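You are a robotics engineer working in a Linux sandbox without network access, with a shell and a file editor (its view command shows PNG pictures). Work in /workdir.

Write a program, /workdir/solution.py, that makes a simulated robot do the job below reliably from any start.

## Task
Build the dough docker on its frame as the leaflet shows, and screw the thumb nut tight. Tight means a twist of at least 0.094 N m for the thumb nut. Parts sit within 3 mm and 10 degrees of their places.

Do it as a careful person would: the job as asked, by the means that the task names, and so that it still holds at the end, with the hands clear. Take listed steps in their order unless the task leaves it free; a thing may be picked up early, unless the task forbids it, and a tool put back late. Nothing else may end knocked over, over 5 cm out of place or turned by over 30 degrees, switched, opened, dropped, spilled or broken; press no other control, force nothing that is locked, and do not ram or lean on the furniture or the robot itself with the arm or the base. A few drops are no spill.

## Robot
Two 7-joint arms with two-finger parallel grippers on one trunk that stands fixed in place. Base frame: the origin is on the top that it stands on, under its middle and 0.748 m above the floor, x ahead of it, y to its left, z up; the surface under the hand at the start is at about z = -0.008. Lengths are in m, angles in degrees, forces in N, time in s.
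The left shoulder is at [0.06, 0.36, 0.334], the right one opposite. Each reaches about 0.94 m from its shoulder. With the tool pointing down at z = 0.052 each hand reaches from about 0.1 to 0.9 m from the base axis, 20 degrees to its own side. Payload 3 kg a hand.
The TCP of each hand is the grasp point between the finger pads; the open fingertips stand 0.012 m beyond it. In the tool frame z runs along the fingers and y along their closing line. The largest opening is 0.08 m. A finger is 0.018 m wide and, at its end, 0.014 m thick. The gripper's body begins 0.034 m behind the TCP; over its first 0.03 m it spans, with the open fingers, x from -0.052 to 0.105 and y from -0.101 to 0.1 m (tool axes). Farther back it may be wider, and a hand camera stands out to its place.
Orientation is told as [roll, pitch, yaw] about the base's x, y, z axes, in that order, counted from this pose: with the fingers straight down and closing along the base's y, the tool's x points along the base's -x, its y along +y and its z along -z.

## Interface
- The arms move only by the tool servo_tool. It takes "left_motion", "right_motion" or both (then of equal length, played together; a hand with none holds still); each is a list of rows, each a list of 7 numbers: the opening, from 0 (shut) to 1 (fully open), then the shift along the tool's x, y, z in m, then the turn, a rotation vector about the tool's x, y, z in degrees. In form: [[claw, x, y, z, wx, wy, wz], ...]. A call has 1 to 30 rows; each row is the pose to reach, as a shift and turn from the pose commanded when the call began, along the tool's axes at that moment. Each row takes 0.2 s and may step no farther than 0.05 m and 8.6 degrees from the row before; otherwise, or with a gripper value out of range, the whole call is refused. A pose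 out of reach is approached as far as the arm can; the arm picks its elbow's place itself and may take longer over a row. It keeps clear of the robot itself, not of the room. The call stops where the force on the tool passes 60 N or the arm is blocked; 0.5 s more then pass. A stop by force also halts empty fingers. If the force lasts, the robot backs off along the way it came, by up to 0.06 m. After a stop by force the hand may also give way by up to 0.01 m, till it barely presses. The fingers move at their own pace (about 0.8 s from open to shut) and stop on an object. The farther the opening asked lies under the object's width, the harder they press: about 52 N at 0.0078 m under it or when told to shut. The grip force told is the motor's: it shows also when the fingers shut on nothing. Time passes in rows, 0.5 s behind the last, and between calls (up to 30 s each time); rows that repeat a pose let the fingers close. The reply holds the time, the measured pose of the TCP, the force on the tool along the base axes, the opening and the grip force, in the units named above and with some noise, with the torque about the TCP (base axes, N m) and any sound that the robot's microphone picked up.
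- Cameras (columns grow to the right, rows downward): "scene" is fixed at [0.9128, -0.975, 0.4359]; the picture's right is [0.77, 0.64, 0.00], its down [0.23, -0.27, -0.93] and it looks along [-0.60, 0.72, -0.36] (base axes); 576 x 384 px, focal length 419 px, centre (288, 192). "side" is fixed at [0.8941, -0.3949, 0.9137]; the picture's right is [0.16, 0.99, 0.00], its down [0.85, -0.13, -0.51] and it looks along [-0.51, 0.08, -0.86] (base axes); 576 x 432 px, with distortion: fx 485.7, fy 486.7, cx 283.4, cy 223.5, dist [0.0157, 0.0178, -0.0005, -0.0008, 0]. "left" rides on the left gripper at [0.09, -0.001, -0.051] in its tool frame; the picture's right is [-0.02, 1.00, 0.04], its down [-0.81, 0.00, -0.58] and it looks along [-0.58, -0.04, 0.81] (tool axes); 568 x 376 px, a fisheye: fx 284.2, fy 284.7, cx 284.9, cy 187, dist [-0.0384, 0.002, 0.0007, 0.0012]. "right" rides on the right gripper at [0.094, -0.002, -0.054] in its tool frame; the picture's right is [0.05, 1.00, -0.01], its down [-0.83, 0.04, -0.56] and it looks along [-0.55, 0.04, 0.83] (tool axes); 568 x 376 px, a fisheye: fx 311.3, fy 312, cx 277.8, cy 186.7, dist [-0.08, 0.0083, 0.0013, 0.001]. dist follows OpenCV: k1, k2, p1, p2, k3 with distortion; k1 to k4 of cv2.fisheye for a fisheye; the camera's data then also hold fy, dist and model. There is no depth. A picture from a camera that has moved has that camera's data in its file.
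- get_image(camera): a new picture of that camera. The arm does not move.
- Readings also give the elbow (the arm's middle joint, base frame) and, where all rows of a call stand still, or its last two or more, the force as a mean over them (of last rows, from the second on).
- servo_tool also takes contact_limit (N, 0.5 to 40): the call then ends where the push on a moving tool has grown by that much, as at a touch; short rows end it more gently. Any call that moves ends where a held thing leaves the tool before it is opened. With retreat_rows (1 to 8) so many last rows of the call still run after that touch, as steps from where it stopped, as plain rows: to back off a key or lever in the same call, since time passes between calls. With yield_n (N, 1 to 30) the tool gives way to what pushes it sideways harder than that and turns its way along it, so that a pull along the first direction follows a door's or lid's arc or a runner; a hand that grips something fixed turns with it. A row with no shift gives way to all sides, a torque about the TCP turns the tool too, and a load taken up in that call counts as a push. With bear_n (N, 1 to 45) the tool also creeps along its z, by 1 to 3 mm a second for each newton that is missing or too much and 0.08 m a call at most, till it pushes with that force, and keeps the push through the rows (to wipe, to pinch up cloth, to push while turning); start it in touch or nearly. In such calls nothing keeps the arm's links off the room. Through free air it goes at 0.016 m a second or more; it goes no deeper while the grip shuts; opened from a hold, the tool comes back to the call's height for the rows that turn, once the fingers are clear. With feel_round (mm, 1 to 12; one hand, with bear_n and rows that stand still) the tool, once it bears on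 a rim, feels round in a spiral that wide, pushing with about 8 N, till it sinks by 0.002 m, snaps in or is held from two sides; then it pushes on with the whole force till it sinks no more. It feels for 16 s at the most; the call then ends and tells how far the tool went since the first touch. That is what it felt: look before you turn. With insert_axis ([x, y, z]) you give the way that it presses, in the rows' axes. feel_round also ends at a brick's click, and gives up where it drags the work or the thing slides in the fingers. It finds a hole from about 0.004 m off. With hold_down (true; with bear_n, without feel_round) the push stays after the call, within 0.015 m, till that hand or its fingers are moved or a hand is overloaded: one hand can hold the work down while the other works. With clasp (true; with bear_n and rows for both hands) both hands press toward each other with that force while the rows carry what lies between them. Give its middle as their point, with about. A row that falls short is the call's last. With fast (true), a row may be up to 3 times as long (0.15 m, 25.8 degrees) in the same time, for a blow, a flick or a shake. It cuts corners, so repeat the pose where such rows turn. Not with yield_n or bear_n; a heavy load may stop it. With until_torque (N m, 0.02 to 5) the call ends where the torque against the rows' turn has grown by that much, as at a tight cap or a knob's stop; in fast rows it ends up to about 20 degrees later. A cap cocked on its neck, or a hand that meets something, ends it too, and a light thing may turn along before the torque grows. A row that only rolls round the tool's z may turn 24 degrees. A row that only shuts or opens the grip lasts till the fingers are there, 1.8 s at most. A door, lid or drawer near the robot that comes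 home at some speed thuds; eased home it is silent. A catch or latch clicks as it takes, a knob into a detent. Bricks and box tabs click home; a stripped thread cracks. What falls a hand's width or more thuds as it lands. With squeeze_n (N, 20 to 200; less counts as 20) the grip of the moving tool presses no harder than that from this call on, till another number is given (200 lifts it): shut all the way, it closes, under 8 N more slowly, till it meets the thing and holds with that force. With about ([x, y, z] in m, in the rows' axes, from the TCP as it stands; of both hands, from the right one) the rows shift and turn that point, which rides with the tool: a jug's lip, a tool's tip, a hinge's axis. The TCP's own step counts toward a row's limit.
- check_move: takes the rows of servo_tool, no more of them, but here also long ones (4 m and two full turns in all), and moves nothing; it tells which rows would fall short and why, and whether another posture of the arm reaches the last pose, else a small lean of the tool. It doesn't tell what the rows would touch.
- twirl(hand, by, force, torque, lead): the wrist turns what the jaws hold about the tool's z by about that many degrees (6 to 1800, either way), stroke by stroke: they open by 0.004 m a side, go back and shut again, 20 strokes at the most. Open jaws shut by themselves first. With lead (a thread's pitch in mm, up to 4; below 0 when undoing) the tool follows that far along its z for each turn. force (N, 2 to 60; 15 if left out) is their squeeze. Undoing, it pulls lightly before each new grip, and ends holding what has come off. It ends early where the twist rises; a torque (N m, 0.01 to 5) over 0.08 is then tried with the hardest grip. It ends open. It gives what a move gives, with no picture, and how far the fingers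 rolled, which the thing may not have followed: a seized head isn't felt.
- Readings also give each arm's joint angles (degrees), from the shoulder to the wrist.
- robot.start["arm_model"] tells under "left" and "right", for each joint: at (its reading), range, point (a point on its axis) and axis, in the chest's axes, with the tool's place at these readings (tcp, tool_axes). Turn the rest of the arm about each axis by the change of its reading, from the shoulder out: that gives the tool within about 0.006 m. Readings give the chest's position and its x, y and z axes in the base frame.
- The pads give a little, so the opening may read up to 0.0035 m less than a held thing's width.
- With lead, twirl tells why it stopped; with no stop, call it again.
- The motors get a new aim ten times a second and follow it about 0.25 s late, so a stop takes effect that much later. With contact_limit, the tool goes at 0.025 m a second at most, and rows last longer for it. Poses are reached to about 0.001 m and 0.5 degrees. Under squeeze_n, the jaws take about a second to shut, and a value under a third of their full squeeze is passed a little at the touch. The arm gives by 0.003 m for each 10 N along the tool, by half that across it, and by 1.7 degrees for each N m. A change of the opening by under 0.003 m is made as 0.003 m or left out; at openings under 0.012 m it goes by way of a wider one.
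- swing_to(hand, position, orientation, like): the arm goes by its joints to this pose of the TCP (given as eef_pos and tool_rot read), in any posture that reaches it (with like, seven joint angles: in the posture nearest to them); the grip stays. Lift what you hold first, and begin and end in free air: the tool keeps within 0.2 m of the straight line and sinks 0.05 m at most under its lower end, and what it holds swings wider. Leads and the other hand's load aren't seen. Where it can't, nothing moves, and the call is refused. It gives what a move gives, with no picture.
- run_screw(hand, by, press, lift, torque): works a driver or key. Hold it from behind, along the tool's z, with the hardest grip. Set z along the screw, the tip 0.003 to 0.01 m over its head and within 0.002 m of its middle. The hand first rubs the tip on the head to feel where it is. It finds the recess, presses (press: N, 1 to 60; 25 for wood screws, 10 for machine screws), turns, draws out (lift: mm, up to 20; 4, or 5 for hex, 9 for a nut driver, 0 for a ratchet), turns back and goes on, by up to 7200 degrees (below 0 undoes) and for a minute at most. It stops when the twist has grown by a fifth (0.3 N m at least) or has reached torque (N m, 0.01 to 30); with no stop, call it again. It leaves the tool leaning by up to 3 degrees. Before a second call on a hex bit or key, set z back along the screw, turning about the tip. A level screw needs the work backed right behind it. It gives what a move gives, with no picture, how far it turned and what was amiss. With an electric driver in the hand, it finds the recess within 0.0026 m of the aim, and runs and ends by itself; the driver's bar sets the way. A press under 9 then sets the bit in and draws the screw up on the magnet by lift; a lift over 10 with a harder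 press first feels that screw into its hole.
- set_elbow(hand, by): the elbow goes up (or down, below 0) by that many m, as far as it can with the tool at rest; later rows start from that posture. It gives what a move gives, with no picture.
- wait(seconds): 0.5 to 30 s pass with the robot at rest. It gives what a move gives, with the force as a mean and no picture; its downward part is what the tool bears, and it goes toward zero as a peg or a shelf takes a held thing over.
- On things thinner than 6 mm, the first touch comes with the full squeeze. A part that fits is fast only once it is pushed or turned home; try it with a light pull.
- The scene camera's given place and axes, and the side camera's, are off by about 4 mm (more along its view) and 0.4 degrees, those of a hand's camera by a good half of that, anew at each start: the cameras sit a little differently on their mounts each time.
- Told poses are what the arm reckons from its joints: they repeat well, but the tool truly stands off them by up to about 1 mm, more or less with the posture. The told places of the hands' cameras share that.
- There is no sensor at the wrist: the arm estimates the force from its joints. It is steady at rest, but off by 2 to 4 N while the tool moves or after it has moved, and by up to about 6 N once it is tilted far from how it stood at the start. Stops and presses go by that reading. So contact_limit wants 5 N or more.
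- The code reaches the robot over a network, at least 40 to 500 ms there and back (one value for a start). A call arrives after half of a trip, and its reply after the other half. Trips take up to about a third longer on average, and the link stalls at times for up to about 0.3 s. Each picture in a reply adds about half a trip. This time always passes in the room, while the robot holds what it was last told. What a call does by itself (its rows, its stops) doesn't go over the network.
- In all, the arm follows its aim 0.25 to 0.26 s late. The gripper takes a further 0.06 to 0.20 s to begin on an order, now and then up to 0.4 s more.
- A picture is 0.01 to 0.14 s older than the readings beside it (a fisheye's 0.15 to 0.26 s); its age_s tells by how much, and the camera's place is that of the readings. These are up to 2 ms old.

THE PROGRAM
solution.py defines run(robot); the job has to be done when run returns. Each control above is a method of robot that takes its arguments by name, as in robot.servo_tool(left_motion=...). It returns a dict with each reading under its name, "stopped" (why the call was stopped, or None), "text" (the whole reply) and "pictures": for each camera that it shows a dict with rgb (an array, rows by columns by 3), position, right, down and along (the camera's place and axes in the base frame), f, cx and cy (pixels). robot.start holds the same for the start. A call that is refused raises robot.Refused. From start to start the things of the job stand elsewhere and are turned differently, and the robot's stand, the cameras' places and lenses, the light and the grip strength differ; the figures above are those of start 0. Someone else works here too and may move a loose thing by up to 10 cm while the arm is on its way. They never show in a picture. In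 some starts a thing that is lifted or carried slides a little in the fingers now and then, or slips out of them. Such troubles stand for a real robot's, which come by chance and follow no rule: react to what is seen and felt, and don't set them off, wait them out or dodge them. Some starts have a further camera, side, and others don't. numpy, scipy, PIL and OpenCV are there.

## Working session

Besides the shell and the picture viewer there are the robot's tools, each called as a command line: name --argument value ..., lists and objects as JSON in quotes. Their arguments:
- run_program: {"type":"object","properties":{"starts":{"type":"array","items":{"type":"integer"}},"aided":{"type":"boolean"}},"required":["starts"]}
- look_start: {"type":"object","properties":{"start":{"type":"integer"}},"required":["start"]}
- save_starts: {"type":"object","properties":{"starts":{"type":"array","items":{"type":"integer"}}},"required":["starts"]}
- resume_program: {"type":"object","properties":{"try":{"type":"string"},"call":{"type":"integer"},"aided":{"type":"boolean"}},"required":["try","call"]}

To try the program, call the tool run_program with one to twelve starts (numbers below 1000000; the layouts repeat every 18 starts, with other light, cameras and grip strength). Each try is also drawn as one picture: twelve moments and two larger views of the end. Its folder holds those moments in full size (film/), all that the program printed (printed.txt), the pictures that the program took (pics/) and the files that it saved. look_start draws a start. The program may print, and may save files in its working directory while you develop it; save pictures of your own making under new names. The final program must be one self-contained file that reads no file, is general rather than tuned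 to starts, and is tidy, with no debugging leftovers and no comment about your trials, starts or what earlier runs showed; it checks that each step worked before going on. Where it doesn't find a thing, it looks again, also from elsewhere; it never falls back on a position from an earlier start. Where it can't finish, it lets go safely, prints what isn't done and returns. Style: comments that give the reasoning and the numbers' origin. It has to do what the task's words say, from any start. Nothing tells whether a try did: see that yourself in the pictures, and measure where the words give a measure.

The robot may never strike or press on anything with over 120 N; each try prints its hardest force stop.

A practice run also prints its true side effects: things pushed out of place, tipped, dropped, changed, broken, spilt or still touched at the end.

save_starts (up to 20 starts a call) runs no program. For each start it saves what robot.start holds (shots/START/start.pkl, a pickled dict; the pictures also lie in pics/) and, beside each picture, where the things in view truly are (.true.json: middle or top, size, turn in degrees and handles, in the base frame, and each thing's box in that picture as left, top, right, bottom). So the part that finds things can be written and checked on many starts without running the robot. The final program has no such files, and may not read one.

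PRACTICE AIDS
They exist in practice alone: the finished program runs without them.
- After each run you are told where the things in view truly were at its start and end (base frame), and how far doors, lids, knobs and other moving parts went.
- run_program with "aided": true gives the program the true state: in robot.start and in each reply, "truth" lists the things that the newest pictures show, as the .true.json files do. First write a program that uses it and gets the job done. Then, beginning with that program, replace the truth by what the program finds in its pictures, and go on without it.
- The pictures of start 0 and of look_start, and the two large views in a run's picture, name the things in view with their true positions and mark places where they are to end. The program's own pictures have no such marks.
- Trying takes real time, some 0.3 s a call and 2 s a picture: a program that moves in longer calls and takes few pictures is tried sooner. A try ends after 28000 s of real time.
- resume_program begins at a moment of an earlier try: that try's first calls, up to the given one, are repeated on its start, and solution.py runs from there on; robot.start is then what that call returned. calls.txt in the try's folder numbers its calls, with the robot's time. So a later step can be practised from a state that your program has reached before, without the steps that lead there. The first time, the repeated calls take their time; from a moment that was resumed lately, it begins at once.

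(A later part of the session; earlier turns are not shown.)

```bash
cd /workdir/dev; cat src/60_arm.py src/70_room.py
```

```text
# ---------------------------------------------------------------------------
# The arms. A pose is [x, y, z, yaw, pitch]; its yaw is not wrapped, so that it
# also tells how far the wrist is wound.
# ---------------------------------------------------------------------------

FULL_OPENING = 0.08
FINGERTIP, FINGER_HALF_WIDTH = 0.0124, 0.009
# From the arm model: the wrist's middle lies behind the grasp point and beside the tool's axis.
WRIST_BACK, WRIST_ASIDE, UPPER_ARM, FOREARM = 0.207, 0.088, 0.3266, 0.3928
CRANKS = (-14.6, 12.1, 0.0)     # the links' own axes, against the lines from joint to joint


def pose_at(place, yaw, pitch=0.0):
    return np.array([*place[:3], yaw, pitch], float)


def shifted(pose, by):
    """The pose, moved along its own tool axes."""
    return pose_at(pose[:3] + tool_axes(*pose[3:]) @ by, *pose[3:])


def steps_between(poses, length, angle):
    """Poses along the lines from one pose to the next, no farther apart than this."""
    steps = []
    for a, b in zip(poses, poses[1:]):
        count = max(np.linalg.norm(b[:3] - a[:3]) / length, np.linalg.norm(b[3:] - a[3:]) / angle, 1)
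        steps.extend(np.linspace(a, b, int(np.ceil(count)) + 1)[1:])
    return np.array(steps)


class Arm:
    """One arm with its hand and camera."""

    def __init__(self, robot, side):
        self.robot, self.side = robot, side
        model = robot.start["arm_model"][side]
        self.shoulder = np.add(robot.start["chest position"], model["point"][0])
        self.sense = np.sign(model["axis"][0][2])       # one arm counts its turning joints the other way
        # The last joint turns against the first. This is its middle, as a yaw from the arm's own bearing.
        self.unwound = -self.sense * np.mean(model["range"][6])
        self.opening = FULL_OPENING     # as asked; self.width is as measured
        self.offset = None              # of the camera
        self.parked = False
        self.most_folded = 180          # the elbow's angle
        self.note(robot.start)
        self.resync()

    def note(self, reply):
        self.tcp = np.array(reply[self.side + "_eef_pos"], float)
        self.angles = np.array(reply[self.side + "_tool_rot"][::-1], float)
        self.tool = tool_axes(*self.angles)
        self.force = np.array(reply[self.side + "_force"], float)
        self.width = reply[self.side + "_grip_width"]
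        self.joints = reply[self.side + "_joint angles"]
        self.stopped = reply.get("stopped")
        return reply

    def resync(self):
        """Rows count from the pose last commanded, which no reading gives: take the measured one for it."""
        wound = bearing(self.tcp - self.shoulder) - self.sense * self.joints[6]
        self.pose = pose_at(self.tcp, wound + wrap(self.angles[0] - wound), self.angles[1])
        self.aimed_axes = self.tool

    def easy_yaw(self, place):
        """The yaw that leaves the wrist in the middle of its range at this place."""
        return bearing(place[..., :3] - self.shoulder) + self.unwound

    def posture(self, poses):
        """Where the wrist and the elbow stand at these poses, with the elbow up."""
        along = tool_axes(poses[:, 3], poses[:, 4])[:, :, 2]
        behind = poses[:, :3] - WRIST_BACK * along
        inward = heading(bearing(self.shoulder - behind))
        wrist = behind + WRIST_ASIDE * unit(inward - np.sum(inward * along, 1, keepdims=True) * along)
        line = wrist - self.shoulder
        length = np.linalg.norm(line, axis=1, keepdims=True)
        ahead = np.clip((length ** 2 + UPPER_ARM ** 2 - FOREARM ** 2) / (2 * length), -UPPER_ARM, UPPER_ARM)
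        upward = unit(UP - line * line[:, 2:] / length ** 2)
        return wrist, self.shoulder + ahead * unit(line) + np.sqrt(UPPER_ARM ** 2 - ahead ** 2) * upward

    def bends(self, poses):
        """The angles of joints 2, 4 and 6 in that posture, and the bearing of the arm."""
        wrist, elbow = self.posture(poses)
        outward = bearing(wrist - self.shoulder)
        links = np.array([elbow - self.shoulder, wrist - elbow, tool_axes(poses[:, 3], poses[:, 4])[:, :, 2]])
        slopes = np.degrees(np.arctan2(np.sum(links * heading(outward), -1), links[..., 2])).T + CRANKS
        return wrap(np.diff(slopes, prepend=0.0) - 60) + 60, outward

    def forearm(self, poses):
        """For each pose, the forearm and the wrist as balls: their centres and radii.

        They grow toward the elbow, which may have drifted by some 6 cm. The wrist's motor bulges
        out toward the other arm, and swings about the tool's axis when the arm is tightly folded.
        """
        radii = np.array([*np.linspace(0.12, 0.06, 6), 0.06, 0.06, 0.06, 0.06, 0.06])
        for pose, wrist, elbow, fold in zip(poses, *self.posture(poses), self.bends(poses)[0][:, 1]):
            along = tool_axes(*pose[3:])[:, 2]
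            behind = pose[:3] - WRIST_BACK * along
            bulge = wrist + 0.085 * self.sense * unit(np.cross(along, wrist - behind))
            swings = np.interp(fold, (160, 172), (10, 40)) * np.outer([-1, 0, 1], along)
            yield np.vstack([np.linspace(elbow, wrist, 6), (wrist + behind) / 2, 0.7 * bulge + 0.3 * elbow,
                             behind + turn_by(swings) @ (bulge - behind)]), radii

    def may_reach(self, poses):
        """A quick test by the joints' ranges; can_follow has the last word."""
        _, elbow, wrist = self.bends(poses)[0].T
        return ((elbow > 43) & (elbow < self.most_folded) & (wrist > -20)
                & (np.abs(poses[:, 3] - self.easy_yaw(poses)) < 145))

    def rows(self, poses):
        rows, turn = [], np.zeros(3)
        for pose in poses:
            nearest = Rotation.from_matrix(self.aimed_axes.T @ tool_axes(*pose[3:])).as_rotvec(degrees=True)
            # Past half a turn, the short way round would wind the wrist the wrong way.
            turn = min((nearest, nearest - 360 * unit(nearest)), key=lambda way: np.linalg.norm(way - turn))
            shift = self.aimed_axes.T @ (pose[:3] - self.pose[:3])
            rows.append([float(value) for value in (self.opening / FULL_OPENING, *shift, *turn)])
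        return {self.side + "_motion": rows}

    def can_follow(self, poses):
        """Whether the robot says that the arm gets through these poses, clear of itself."""
        steps = steps_between([self.pose, *poses], 0.12, 45)
        steps = steps[np.linspace(0, len(steps) - 1, min(len(steps), 30)).round().astype(int)]
        return "every row is in reach" in self.robot.check_move(**self.rows(steps))["text"]

    def move(self, *poses, step=0.045, **options):
        """Go through these poses. True if the hand got there without being stopped."""
        steps = steps_between([self.pose, *poses, poses[-1]], step, 8.0)
        for batch in np.array_split(steps, -(-len(steps) // 21)):       # 21 rows stay under half a turn
            self.note(self.robot.servo_tool(**self.rows(batch), **options))
            self.pose, self.aimed_axes = batch[-1], tool_axes(*batch[-1, 3:])
            short = (np.linalg.norm(self.tcp - self.pose[:3]) > 0.006
                     or np.linalg.norm(self.tool - self.aimed_axes) > 0.08)
            if self.stopped or short:
                self.resync()
                return False
        return True

    def straighten(self):
        """With the hand upright and at rest, bring the elbow back to where posture() has it.
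        Rows let the upper arm twist, which would take the elbow sideways into the room."""
        if abs(self.joints[2]) < 15:
            return
        ((shoulder, elbow, wrist),), (outward,) = self.bends(self.pose[None])
        like = [self.sense * outward, shoulder, 0, elbow, 0, wrist, self.sense * (outward - self.pose[3])]
        with suppress(self.robot.Refused):
            self.note(self.robot.swing_to(hand=self.side, position=self.pose[:3].tolist(),
                                          orientation=[0, 0, float(wrap(self.pose[3]))],
                                          like=[float(angle) for angle in like]))
            self.resync()

    def set_fingers(self, opening, **options):
        """Open or shut the fingers with the hand at rest."""
        self.opening = float(np.clip(opening, 0.0, FULL_OPENING))
        return self.note(self.robot.servo_tool(**self.rows([self.pose] * 3), **options))

    def picture(self):
        time.sleep(0.35)    # a picture is up to 0.26 s older than the place that is told with it
        return self.robot.get_image(camera=self.side)["pictures"][self.side]

    def look(self):
        return hand_view(self.picture(), self.tcp, self.tool, self.width, self.offset)


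# ---------------------------------------------------------------------------
# Keeping clear of the room. The robot avoids only itself, so the hand, wrist
# and forearm are tested here against all that the cameras have found.
# ---------------------------------------------------------------------------

# The hand as boxes in the tool frame (measured in the fixed cameras' pictures).
HAND_BOXES = np.array([
    [(-0.022, -0.103, -0.100), (0.022, 0.103, -0.034)],     # palm
    [(-0.053, -0.023, -0.076), (-0.020, 0.023, -0.037)],    # the box on its back
    [(0.072, -0.020, -0.080), (0.110, 0.020, -0.050)],      # camera
    [(0.078, -0.020, -0.050), (0.102, 0.020, -0.041)],      # its lowest edge
    [(-0.036, -0.020, -0.100), (0.085, 0.020, -0.062)],     # its bracket
    [(-0.040, -0.090, -0.140), (0.040, 0.090, -0.100)],     # the bulge on the arm's last link
    [(-0.044, -0.044, -0.290), (0.044, 0.044, -0.100)]])    # that link
HOVER = 0.06        # back from a grip; from here the hand's camera looks straight at the part
CARRY = 0.235       # over the table: a held part passes the tallest axle by 3 cm
ROOMY = 0.01        # to spare under way, where that can be had
LEANS = (15, 30, 43, -13, -25)      # any farther, the box or the camera would meet the table


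class Room:
    """All that is known of the bench."""

    def __init__(self, shoulders):
        self.shoulders = shoulders
        self.table_z = -0.005   # till it is measured: the robot stands within about 1 cm of the top
        self.frame = self.leaflet = self.wall = None
        self.loose = []         # parts on the table
        self.stacked = []       # kinds on the axle

    def stack_top(self):
        return self.table_z + self.frame.scale * (COLLAR_TOP + sum(kind.height for kind in self.stacked))

    def set_table(self, z):
        self.table_z = z
        for place in [self.frame.foot] + [part.place for part in self.loose]:
            place[2] = z

    def fixtures(self):
        """All but the table and the loose parts, as groups of balls: (centres, radius).
        The radii include a margin for how well each thing's place is known."""
        groups = [(filled((0, 0, 0), (0, 0, 0.09), 0.015), 0.052),          # the mast between the arms
                  (filled((-0.04, 0, 0.11), (0.04, 0, 0.11), 0.02), 0.04),
                  (np.linspace((0, 0, 0.12), (-0.06, 0, 0.6), 25), 0.03)]
        for shoulder in self.shoulders:                                     # each arm's plate and column
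            foot = at_height(shoulder, self.table_z)
            groups += [(foot + filled((-0.15, -0.09, 0.005), (0.094, 0.09, 0.005), 0.014), 0.011),
                       (foot + filled((-0.06, 0, 0.03), (0, 0, 0.09), 0.03), 0.075),
                       (filled(foot + 0.12 * UP, shoulder, 0.03), 0.075)]
        k = self.frame.scale
        rod = filled((0, 0, COLLAR_TOP), (0, 0, AXLE_TOP), 0.006)
        kit = [(filled((first + 0.003, 0.003 - half, top - 0.003),          # the stand's plate and rim
                       (STAND_TO - 0.003, half - 0.003, top - 0.003), 0.0055), 0.004)
               for first, half, top in ((STAND_FROM, STAND_HALF_WIDTH, STAND_HEIGHT),
                                        (RIM_FROM, RIM_HALF_WIDTH, RIM_HEIGHT))]
        kit += [(filled((0.151, -0.015, 0.03), (0.163, 0.015, 0.097), 0.008), 0.008),         # the cradle
                (filled((0.058, 0, 0.03), (0.058, 0, HANDLE_HEIGHT), 0.006), 0.012),          # the fork
                (filled((0.066, 0, HANDLE_HEIGHT), (HANDLE_TO - 0.007, 0, HANDLE_HEIGHT), 0.006), 0.015),
                (rod, 0.008), (rod[-1:], 0.021)]                                              # axle and nut
        kit += [(point + 0.019 * heading(np.arange(0, 360, 20)), 0.01) for point in rod
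                if self.table_z + k * point[2] < self.stack_top() - 0.001]
        groups += [(placed(k * centres, self.frame.foot, self.frame.yaw), radius) for centres, radius in kit]
        foot, facing, width = self.leaflet
        up, across = filled((0, -0.5), (1, 0.5), 0.04).T
        card = np.stack([-LEAFLET_DEPTH * up, across, LEAFLET_HEIGHT * up], 1)
        flap = np.stack([-1.25 * LEAFLET_DEPTH * up, across, 0 * up], 1)
        groups.append((placed(width * np.vstack([card, flap]), foot, facing), 0.012))
        wall = filled((0, -0.9, 0), (0, 0.9, 1.0), 0.05)
        duct = filled((0.05, -0.9, 0.19), (0.05, 0.9, 0.28), 0.045)
        groups.append((placed(np.vstack([wall, duct]), *self.wall), 0.04))
        return groups

    def obstacles(self, without=None):
        """The centres and radii of all those balls, and of such round every loose part but one."""
        rims = [(part.place + self.frame.scale * (part.kind.radius * heading(np.arange(0, 360, 20))
                                                  + part.kind.height * UP), 0.001)
                for part in self.loose if part is not without]
        groups = self.fixtures() + rims
        return (np.vstack([centres for centres, _ in groups]),
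                np.hstack([np.full(len(centres), radius) for centres, radius in groups]))

    def note_parts(self, views):
        """Bring the list of loose parts up to date with these pictures."""
        for centres, radius in self.fixtures():
            for view in views:
                view.hide_balls(centres, radius)
        cameras = np.array([view.position[:2] for view in views])
        seen = find_parts(views, self.table_z, self.frame.scale,
                          np.maximum(cameras.min(0) - 0.5, BENCH_LOW), np.minimum(cameras.max(0) + 0.5, BENCH_HIGH))
        unseen = list(self.loose)
        pairs = [(level_distance(part.place, new.place), part, new) for part in unseen for new in seen]
        for distance, part, new in sorted(pairs, key=lambda pair: pair[0]):
            if part.kind is new.kind and distance < part.kind.radius + 0.012 and part in unseen and new in seen:
                part.place = new.place
                unseen.remove(part)
                seen.remove(new)
        for part in unseen:     # it is gone if bare wood shows in its place
            if wood_share(views, self.table_z, part.place + part.kind.height / 2 * UP, part.kind.face) > 0.85:
                self.loose.remove(part)
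        self.loose += seen


def clearance(obstacles, arm, poses, opening, loaded=False):
    """For each pose, the least room between the arm and an obstacle (15 mm at most)."""
    points, margins = obstacles
    inner = opening / 2
    fingers = np.array([[(-0.009, inner, -0.006), (0.009, inner + 0.015, FINGERTIP)],
                        [(-0.011, inner, -0.034), (0.011, inner + 0.029, -0.006)]])
    load = np.array([[(-inner, -inner / 2, 0), (inner, inner / 2, FINGERTIP)]])
    boxes = np.concatenate([HAND_BOXES, fingers, fingers * [1, -1, 1]] + [load] * loaded)
    middles, halves = boxes.mean(1), np.abs(boxes[:, 1] - boxes[:, 0]) / 2
    result = []
    for pose, axes, (balls, radii) in zip(poses, tool_axes(poses[:, 3], poses[:, 4]), arm.forearm(poses)):
        room = (cdist(balls, points) - radii[:, None] - margins).min()
        local = (points - pose[:3]) @ axes
        near = (np.abs(local - [0.03, 0, -0.14]) - margins[:, None] < [0.1, 0.12, 0.17]).all(1)
        outside = np.abs(local[near, None] - middles) - halves
        gaps = np.linalg.norm(np.maximum(outside, 0), axis=2) + np.minimum(outside.max(2), 0)
        result.append((gaps.min(1) - margins[near]).min(initial=min(room, 0.015)))
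    return np.array(result)


def routes(room, arm, goal, without=None):
    """Ways to a pose that keep clear of the room: straight if it is near, else up, across and down."""
    obstacles = room.obstacles(without)

    def margin(way):
        """The least room along a way. What an end lacks is excused near that end."""
        poses = steps_between([way[0], *way], 0.015, 8.0)
        in_reach = arm.may_reach(poses)
        if not in_reach[in_reach.argmax():].all():      # it may begin at the end of a joint's range
            return -np.inf
        spare = clearance(obstacles, arm, poses, max(arm.width, arm.opening), arm.opening == 0)
        gain = 0.002 * np.arange(-1, len(poses) - 1)
        excused = np.minimum(min(spare[0], 0) + gain, gain[::-1] if way[-1] is goal else np.inf)
        return spare[spare < excused].min(initial=ROOMY)

    def ways_up(pose, z):
        """Ways to an upright pose at this height: straight up if the arm can, or slanting off to any side."""
        reach = np.clip(level_distance(pose, arm.shoulder), 0.30, 0.76)
        over = at_height(arm.shoulder + reach * heading(bearing(pose[:3] - arm.shoulder)), max(z, pose[2]))
        yield [pose, pose_at(over, pose[3])]
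        for far, side in lattice([0.04, 0.1, 0.16], np.arange(0, 360, 45)):
            top = pose_at(over + far * heading(side), pose[3])
            yield [pose, top]
            yield [pose, pose_at(pose[:3] + far * heading(side) + 0.02 * UP, *pose[3:]), top]
            yield [pose, pose_at(top, *pose[3:]), top]

    def roomiest(ways):
        best, most = None, -0.001
        for way in ways:
            if (spare := margin(way)) >= ROOMY:
                return way
            if spare > most:
                best, most = way, spare
        return best

    def round_the_shoulder(a, b, wider):
        ends = np.array([a, b])[:, :3]
        reach = np.linspace(*level_distance(ends, arm.shoulder), 5) + wider * np.array([0, 1, 1, 1, 0])
        poses = np.linspace(a, b, 5)
        poses[:, :2] = (arm.shoulder + reach[:, None] * heading(np.linspace(*bearing(ends - arm.shoulder), 5)))[:, :2]
        return poses

    near = np.linalg.norm(goal[:3] - arm.pose[:3]) < 0.15 and abs(goal[3] - arm.pose[3]) < 65
    if near and margin([arm.pose, goal]) >= ROOMY:
        yield [goal]
    for height in (CARRY, CARRY + 0.1):
        up, down = (roomiest(ways_up(pose, room.table_z + height)) for pose in (arm.pose, goal))
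        if up and down:
            a, b = up[-1], down[-1]
            for across in ([a, b], round_the_shoulder(a, b, 0.0), round_the_shoulder(a, b, -0.08)):
                if margin(across) >= ROOMY / 2:
                    yield [*up[1:], *across[1:-1], *down[::-1]]


def grip_pose(place, yaw, pitch):
    """The pose that grips a part here, with the fingers' lowest corner 1 mm over the table."""
    lean = np.radians(abs(pitch))
    return pose_at(place + (FINGERTIP * np.cos(lean) + FINGER_HALF_WIDTH * np.sin(lean) + 0.001) * UP, yaw, pitch)


def hover_over(grip):
    return shifted(grip, [0, 0, -HOVER])


def opening_for(kind):
    """7 mm to spare at either side of a part."""
    return 2 * kind.radius + 0.014


def grips(room, arm, part, pitches):
    """Poses in which an arm can get at a part, each with a cost: mostly for the room it lacks.

    The lean is about the fingers' closing line, so the pads stay upright; it lets the hand
    stand away from the handle, the leaflet or the arm's own base. A leaning hand only moves
    the part into the open, so it may also take it off the pads' middle.
    """
    obstacles = room.obstacles(part)
    middle = arm.easy_yaw(part.place)

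    def yaws(pitch):
        if part.spikes is None:     # these include the yaws that fit best beside the stand
            return middle + wrap(room.frame.yaw - middle, 15) + span(150, 15)
        # A pad holds a disc firmly by two of its twelve spikes. For shifting it one spike will
        # do, and a pad that leans far is too narrow down there for two.
        phases = (15,) if pitch == 0 else (0, 15) if abs(pitch) < 20 else (0,)
        return np.hstack([middle + wrap(part.spikes + phase - middle, 30) + span(150, 30) for phase in phases])

    found = []
    for yaw, pitch in ((yaw, pitch) for pitch in pitches for yaw in yaws(pitch)):
        options = []
        for short in (0.0, 0.003, 0.006) if pitch and part.kind is not DISC else (0.0,):
            grip = grip_pose(part.place + short * np.sign(pitch) * heading(yaw), yaw, pitch)
            way_in = np.linspace(grip, hover_over(grip), 5)
            if not arm.may_reach(way_in).all():
                break
            spare = clearance(obstacles, arm, way_in, opening_for(part.kind)).min()
            if spare > -0.001:
                _, elbow, wrist = arm.bends(way_in)[0].T
                strain = max(elbow.max() - 170, 0) + max(-15 - wrist.min(), 0)      # near the joints' stops
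                options.append((1e5 * max(0.012 - spare, 0) ** 2 + 500 * short + 0.05 * abs(pitch) + 3 * strain
                                + 0.01 * abs(yaw - middle) + 0.015 * abs(yaw - arm.pose[3]), grip))
            if not -0.007 < spare < 0.008:
                break
        found += sorted(options, key=lambda option: option[0])[:1]
    return found
```

```bash
cd /workdir/dev; cat src/80_job.py
```

```text
# ---------------------------------------------------------------------------
# The job
# ---------------------------------------------------------------------------

SQUEEZE = 30        # N: holds any of these light parts, and is kind to the spikes
TOUCH = 6           # N: just over what the force reading wanders by while the arm moves
LEAD = 1.25         # mm: the pitch of an 8 mm thread
TWIST = 0.3         # N m: the 0.094 asked for, and 0.2 for what the arm's estimate may be off by


@dataclass
class Hold:
    """A part in a hand."""
    arm: Arm
    kind: Kind
    foot: np.ndarray    # the middle of its foot, in the tool frame
    pitch: float        # the hand's lean at which the part is level
    askew: bool = False


class Builder:
    def __init__(self, robot):
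        self.robot = robot
        self.arms = [Arm(robot, side) for side in ("left", "right")]
        self.room = Room([arm.shoulder for arm in self.arms])
        self.overview = []      # the survey's pictures
        self.held = None
        self.nut_on = False
        self.active = None      # the arm that moved last
        self.knocks = 0

    # Getting about

    def go(self, arm, *poses, **options):
        """A move through free air."""
        if arm.move(*poses, **options):
            return
        if self.held and not self.still_held():
            raise Retry(f"a {self.held.kind.name} slipped out of the fingers")
        self.knocks += arm.stopped is not None
        if self.knocks > 2:
            raise GiveUp("the arms keep meeting something that the cameras do not show")
        raise Retry(f"the {arm.side} hand did not get through")

    def follow(self, arm, way):
        """Go along a route, in stretches short enough to keep the elbow in its place."""
        if len(way) > 1:
            # Each corner is named twice, since the arm lags its aim and would cut it.
            steps = steps_between([arm.pose, *np.repeat(way[:-1], 2, axis=0)], 0.044, 7.9)
            for stretch in np.array_split(steps, -(-len(steps) // 13)):
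                self.go(arm, *stretch)
                if abs(arm.pose[4]) < 1 and arm.pose[2] > self.room.table_z + CARRY - 0.01:
                    arm.straighten()
        self.go(arm, way[-1])

    def park(self, arm):
        """Draw an arm up and in, and turn it as far from the other as the wall allows."""
        wall, facing = self.room.wall
        for turn in range(60, -91, -15):
            place = at_height(arm.shoulder + 0.3 * heading(np.sign(arm.shoulder[1]) * turn), 0.62)
            if (place - wall) @ heading(facing) < 0.25:
                continue
            for way in islice(routes(self.room, arm, pose_at(place, arm.easy_yaw(place))), 3):
                if arm.can_follow(way):
                    self.follow(arm, way)
                    arm.parked = True
                    return
        raise Retry(f"the {arm.side} arm could not make room")

    def travel(self, arm, goal, then=(), without=None):
        """Take a hand to a pose, if there is a way there and on through the poses in `then`."""
        for way in islice(routes(self.room, arm, goal, without), 3):
            for other in self.arms:
                if other is not arm and not other.parked:
                    self.park(other)
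            if arm.can_follow([*way, *then]):
                arm.parked, self.active = False, arm
                self.follow(arm, way)
                return True
        return False

    def axle_yaw(self, arm):
        """The yaw at which an arm works at the axle, or None if that is out of its reach.
        A disc held between two spikes then has one spike along the handle, as in the leaflet."""
        frame = self.room.frame
        if not 0.27 < level_distance(frame.foot, arm.shoulder) < 0.74:
            return None
        middle = arm.easy_yaw(frame.foot)
        return middle + wrap(frame.yaw + 15 - middle, 30)

    # Looking

    def look_round(self, arm, reach):
        """Pictures to all sides. Nothing is known of the room yet, so the hand only turns on
        the spot. If it begins far out it may be near a wall, but the way in along its own arm
        is free; the nearer in it comes the higher it goes, so that the arm is not folded up."""
        shots = [(arm.picture(), arm.tcp, arm.tool)]
        reach = min(level_distance(arm.tcp, arm.shoulder), reach)
        place = at_height(arm.shoulder + reach * heading(bearing(arm.tcp - arm.shoulder)), 0.79 - reach)
        arm.move(pose_at(place, arm.pose[3]))
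        for turn in np.sign(arm.unwound) * np.array([-120, -40, 40, 120]):
            if not arm.move(pose_at(place, arm.easy_yaw(place) + turn)) and arm.stopped:
                break
            arm.straighten()
            shots.append((arm.picture(), arm.tcp, arm.tool))
        arm.offset = camera_offset(shots[::-1])
        arm.parked = False
        return [hand_view(*shot, FULL_OPENING, arm.offset) for shot in shots]

    def survey(self, reach):
        """Find the frame, the leaflet, the wall and the parts."""
        room = self.room
        views = [View(self.robot.get_image(camera=name)["pictures"][name])
                 for name in ("scene", "side") if name in self.robot.start["pictures"]]
        for arm in self.arms:
            views += self.look_round(arm, reach)
        self.overview += views
        room.frame = find_frame(self.overview, room.table_z)
        room.leaflet = find_leaflet(self.overview, room.table_z)
        room.wall = find_wall(self.overview, room.table_z, room.leaflet)
        self.arms.sort(key=lambda arm: level_distance(arm.shoulder, room.frame.foot))
        for arm in self.arms:
            # A tightly folded arm throws its elbow out sideways by up to 0.3 m.
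            if (arm.shoulder - room.wall[0]) @ heading(room.wall[1]) < 0.5:
                arm.most_folded = 145
        self.study_frame()
        room.note_parts(self.overview)

    def study_frame(self):
        """Pass over the frame with the nearer hand and measure it."""
        room, frame = self.room, self.room.frame
        arm = self.arms[0]
        views = []
        middle = arm.easy_yaw(frame.foot + 0.1 * heading(frame.yaw))
        for along in (0.21, 0.09, -0.02):
            place = frame.foot + along * heading(frame.yaw) + CARRY * UP
            if self.travel(arm, pose_at(place, middle + wrap(frame.yaw + 90 - middle, 180))):
                views.append(arm.look())
        self.overview += views
        fit = measure_frame(views, frame) if len(views) > 1 else None
        if fit is None or fit.share < 0.25:
            raise Retry("the frame's outline was not seen")
        room.frame = Frame(fit.place, bearing(fit.axes[:, 0]), fit.scale, fit.place + fit.scale * AXLE_TOP * UP)
        room.table_z = fit.place[2]

    def search(self):
        """Look over the table from where the hand is outward, pausing after each picture."""
        room, frame = self.room, self.room.frame
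        spots = placed(lattice(0.09 + span(0.5, 0.25), span(0.5, 0.25), [0]), frame.foot, frame.yaw)
        spots = spots[wood_share(self.overview, room.table_z, spots, 0.1) > 0.2]
        spots = [at_height(self.active.tcp, room.table_z), *spots[np.argsort(level_distance(spots, self.active.tcp))]]
        # Each round looks from another side, since the stand may hide a part.
        for turn in (0, 110, -110):
            for spot in spots:
                for arm in self.arms:
                    yaw = arm.easy_yaw(spot) + turn
                    if self.travel(arm, pose_at(spot + (CARRY + 0.03) * UP - 0.08 * heading(yaw), yaw)):
                        room.note_parts([arm.look()])
                        yield True
                        break

    # Picking up and setting down

    def reach(self, part):
        """Bring a hand over a part. Gives the arm and the pose in which it is to grip."""
        options = []
        for arm in self.arms:
            for cost, grip in grips(self.room, arm, part, (0, *LEANS)):
                # It costs to set the part down again, to change arms and to use the far one.
                detour = grip[4] != 0 or self.axle_yaw(arm) is None
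                cost += 7 * detour + 6 * (arm is not self.active) + 4 * (arm is not self.arms[0])
                options.append((cost, arm, grip))
        for _, arm, grip in sorted(options, key=lambda option: option[0]):
            arm.opening = opening_for(part.kind)
            if self.travel(arm, hover_over(grip), [grip], part):
                return arm, grip
        raise Retry(f"no hand can get at a {part.kind.name}")

    def touch_down(self, arm, grip, early=0.004):
        """Lower the hand along its fingers till it touches the table, slowly from so far over
        the grip. True if it touched where that was to be expected."""
        if arm.move(pose_at(grip[:3] + early * UP, *grip[3:]), step=0.005, contact_limit=TOUCH + 2):
            arm.move(pose_at(grip[:3] - 0.01 * UP, *grip[3:]), step=0.001, contact_limit=TOUCH)
        return arm.stopped and level_distance(arm.tcp, grip) < 0.003 and -0.007 < arm.tcp[2] - grip[2] < early

    def pick(self, part):
        room, kind = self.room, part.kind
        part.failures += 1
        seen_by = seen_from = None
        for _ in range(4):
            arm, grip = self.reach(part)
            if (arm is seen_by and np.linalg.norm(arm.pose[:3] - seen_from[:3]) < 0.02
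                    and np.abs(arm.pose[3:] - seen_from[3:]).max() < 35):
                break
            # The part may have been moved while the hand was on its way.
            view = arm.look()
            room.note_parts([view])
            if part not in room.loose:
                raise Retry(f"a {kind.name} is no longer where it was")
            fit = measure_part(view, part, room.frame.scale)
            if fit.share < 0.35:
                room.loose.remove(part)
                raise Retry(f"what looked like a {kind.name} has another outline")
            part.place, part.spikes = fit.place, bearing(fit.axes[:, 0]) if kind is DISC else None
            seen_by, seen_from = arm, arm.pose
        else:
            raise Retry(f"no grip on a {kind.name} could be settled on")
        arm.resync()
        if not self.touch_down(arm, grip):
            arm.move(hover_over(grip))
            raise Retry(f"the fingers did not get down beside a {kind.name}")
        # The table's true height here tells how far along the camera's ray the part lies.
        lower = grip[2] - 0.001 - arm.tcp[2]
        ray = part.place + kind.height / 2 * UP - view.position
        place = part.place - lower * ray / ray[2]
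        arm.move(pose_at(grip[:3] + place - part.place, *grip[3:]))
        arm.set_fingers(0.0, squeeze_n=SQUEEZE)
        foot = (place - arm.tcp) @ arm.tool * [1, 0, 1]       # the pads have centred it
        self.held = Hold(arm, kind, foot, grip[4])
        if not self.still_held():
            self.let_go()
            arm.move(hover_over(grip))
            raise Retry(f"the fingers did not close on a {kind.name} as they should")
        room.loose.remove(part)
        room.set_table(place[2])
        self.go(arm, hover_over(grip), step=0.02)

    def still_held(self):
        """Whether the fingers stand at the part's width. The pads give by up to 3.5 mm."""
        kind, scale = self.held.kind, self.room.frame.scale
        return scale * kind.gripped - 0.004 < self.held.arm.width < 2 * scale * kind.radius + 0.002

    def let_go(self):
        self.held.arm.set_fingers(opening_for(self.held.kind))
        self.held = None

    def free_spots(self, near):
        """Places on the open table from which a part can be taken upright to the axle, nearest first."""
        room, frame = self.room, self.room.frame
        spots = placed(lattice(0.09 + span(0.4, 0.02), span(0.3, 0.02), [0]), frame.foot, frame.yaw)
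        centres, radii = room.obstacles()
        # Low things only have to clear the fingers, tall ones the whole hand.
        wanted = radii + np.where(centres[:, 2] + radii < room.table_z + 0.03, 0.05, 0.125)
        good = (cdist(spots[:, :2], centres[:, :2]) > wanted).all(1)
        good &= wood_share(self.overview, room.table_z, spots, 0.06) > 0.75
        good &= np.abs(level_distance(spots, self.arms[0].shoulder) - 0.52) < 0.19
        return spots[good][np.argsort(level_distance(spots[good], near))]

    def set_down(self):
        """Put the held part on the open table. Gives it as a loose part."""
        room, held, arm = self.room, self.held, self.held.arm
        for spot in self.free_spots(arm.tcp)[:120:3]:
            part = Part(held.kind, spot)
            options = sorted(grips(room, arm, part, [held.pitch]), key=lambda option: option[0])
            for _, grip in options[:2]:
                if not self.travel(arm, hover_over(grip), [grip]):
                    continue
                if self.touch_down(arm, grip, 0.012 if held.askew else 0.005):
                    arm.move(pose_at(arm.tcp + 0.001 * UP, *grip[3:]))
                    part.place = at_height(arm.tcp + arm.tool @ held.foot, room.table_z)
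                    self.let_go()
                    room.loose.append(part)
                self.go(arm, hover_over(grip))
                if self.held is None:
                    return part
                break
        raise Retry("there is no room to set a part down")

    # Building

    def look_at_tip(self, arm):
        """Two pictures of the axle's tip. From 45 mm up and 35 mm to either side, the camera
        sees it past a held part."""
        over = pose_at(self.room.frame.tip + 0.045 * UP, self.axle_yaw(arm))
        first, second = sorted((shifted(over, [0, side * 0.035, 0]) for side in (-1, 1)),
                               key=lambda pose: level_distance(pose, arm.pose))
        if not self.travel(arm, first, [second]):
            raise Retry(f"the {arm.side} hand has no way to the axle")
        views = [arm.look()]
        self.go(arm, second)
        return views + [arm.look()]

    def line_up(self):
        """Bring the held part just over the axle's tip. Gives the pose at which its foot meets the tip."""
        room, frame, held, arm = self.room, self.room.frame, self.held, self.held.arm
        views = self.look_at_tip(arm)
        part = measure_held(views[1], held.kind, held.foot, frame.scale)
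        foot = (part.place - arm.tcp) @ arm.tool
        # One camera cannot tell a part that slid down from one that slid sideways.
        held.askew = part.share < 0.25 or np.linalg.norm(foot - held.foot) > 0.002 or slope(part.axes) > 8
        if held.askew:
            raise Retry(f"a {held.kind.name} has slid in the fingers")
        tip = measure_tip(views, frame, frame.tip[2] - room.stack_top())
        if tip.share < 0.3:
            raise Retry("the axle's tip was not seen")
        frame.tip = tip.place
        meeting = pose_at(frame.tip - tool_axes(arm.pose[3]) @ foot, arm.pose[3])
        self.approach(arm, shifted(meeting, [0, 0, -0.008]))
        return meeting

    def approach(self, arm, pose):
        """Across and then down to a pose, with the errors of the way so far taken out."""
        self.go(arm, pose_at(at_height(pose, arm.pose[2]), pose[3]), step=0.02)
        arm.resync()
        self.go(arm, pose_at(at_height(pose, arm.pose[2]), pose[3]), pose, step=0.005, contact_limit=TOUCH + 2)

    def thread(self):
        """Put the held part on the axle, as far down as the palm allows, and let it slide home."""
        room, kind, arm = self.room, self.held.kind, self.held.arm
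        meeting = self.line_up()
        entered = arm.move(shifted(meeting, [0, 0, 0.005]), step=0.0012, contact_limit=TOUCH)
        if entered:
            depth = min(0.038, room.frame.tip[2] - room.stack_top() - 0.001)
            arm.move(shifted(meeting, [0, 0, depth]), step=0.004, contact_limit=TOUCH)
        if entered or not self.still_held():
            self.let_go()
        self.go(arm, shifted(meeting, [0, 0, -0.03]), step=0.02)
        if self.held or not self.note_stacked(arm, kind):
            raise Retry(f"a {kind.name} did not go onto the axle")

    def note_stacked(self, arm, kind):
        """Whether a part of this kind now lies on top of the stack; if so, count it."""
        room = self.room
        if measure_stacked([arm.look()], kind, room.frame, room.stack_top()).share < 0.35:
            if measure_stacked(self.look_at_tip(arm), kind, room.frame, room.stack_top()).share < 0.3:
                return False
        room.stacked.append(kind)
        return True

    def start_nut(self):
        """Set the held nut on the thread and give it its first turns."""
        arm = self.held.arm
        meeting = self.line_up()
        arm.move(shifted(meeting, [0, 0, 0.008]), step=0.001, contact_limit=TOUCH)
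        # Its mouth goes some 2 mm over the tip before the threads meet.
        if not (arm.stopped and self.still_held() and arm.tcp[2] < meeting[2]):
            self.go(arm, shifted(meeting, [0, 0, -0.03]), step=0.02)
            raise Retry("the thumb nut did not go onto the axle")
        self.held, self.nut_on = None, True
        self.turn_nut(arm)

    def turn_nut(self, arm):
        """Turn the nut on by a few turns and lift the hand off it. True if it stood firm instead."""
        reply = arm.note(self.robot.twirl(hand=arm.side, by=1800, force=20, torque=TWIST, lead=LEAD))
        arm.resync()
        arm.opening = opening_for(NUT)
        self.go(arm, pose_at(at_height(arm.tcp, self.room.frame.tip[2] + 0.045), arm.pose[3]), step=0.02)
        return "torque asked for" in (reply["stopped"] or "") and reply["fingers rolled"] < 30

    def tighten(self):
        """Turn the nut till it takes the full twist and is seen to sit at the thread's end."""
        arm, frame = self.active, self.room.frame
        twisted = False
        for _ in range(7):
            views = self.look_at_tip(arm)
            nut = measure_nut(views, frame)
            if nut.share < 0.3:
                self.nut_on = measure_tip(views, frame, THREAD_LENGTH).share < 0.3
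                raise Retry("the thumb nut was not seen on the axle")
            if twisted and frame.tip[2] - nut.place[2] > 0.7 * THREAD_LENGTH:
                self.room.stacked.append(NUT)
                return
            self.approach(arm, grip_pose(nut.place, arm.pose[3], 0.0))
            twisted = self.turn_nut(arm)
        raise GiveUp("the thumb nut did not come tight")

    def choose(self, kind, search):
        """The part to pick up next. Those beside the axle go first: the stack would shut them in."""
        room = self.room
        while not any(part.kind is kind and part.failures < 3 for part in room.loose) and next(search, False):
            continue
        parts = [part for part in room.loose if part.kind is kind
                 or not part.failures and level_distance(part.place, room.frame.foot) < 0.07]
        if not parts:
            raise GiveUp(f"no {kind.name} was found")
        return min(parts, key=lambda part: (part.failures, level_distance(part.place, room.frame.foot)))

    def add(self, kind):
        """One step of the leaflet."""
        room = self.room
        count = len(room.stacked)
        ready = None        # a part that was just set down to be taken anew
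        search = self.search()
        for _ in range(40):
            try:
                if self.nut_on:
                    self.tighten()
                elif self.held is None:
                    self.pick(ready if ready and ready.kind is kind else self.choose(kind, search))
                    search = self.search()
                elif (self.held.kind is not kind or self.held.pitch or self.held.askew
                      or self.axle_yaw(self.held.arm) is None):
                    ready = self.set_down()
                elif kind is NUT:
                    self.start_nut()
                else:
                    self.thread()
            except Retry as why:
                print(f"Trying again: {why}.")
                ready = None
                if self.held and not self.still_held():
                    self.let_go()
            if len(room.stacked) > count:
                return
        raise GiveUp(f"a {kind.name} could not be fitted")

    def build(self):
        for reach in (0.38, 0.33, 0.28):
            try:
                self.survey(reach)
                break
            except Retry as why:
                print(f"Looking again: {why}.")
        else:
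            raise GiveUp("the kit was not found")
        for kind in STACK + [NUT]:
            self.add(kind)
        self.park(self.active)


def run(robot):
    builder = Builder(robot)
    try:
        builder.build()
    except GiveUp as why:
        print(f"Not done: {why}.")
```

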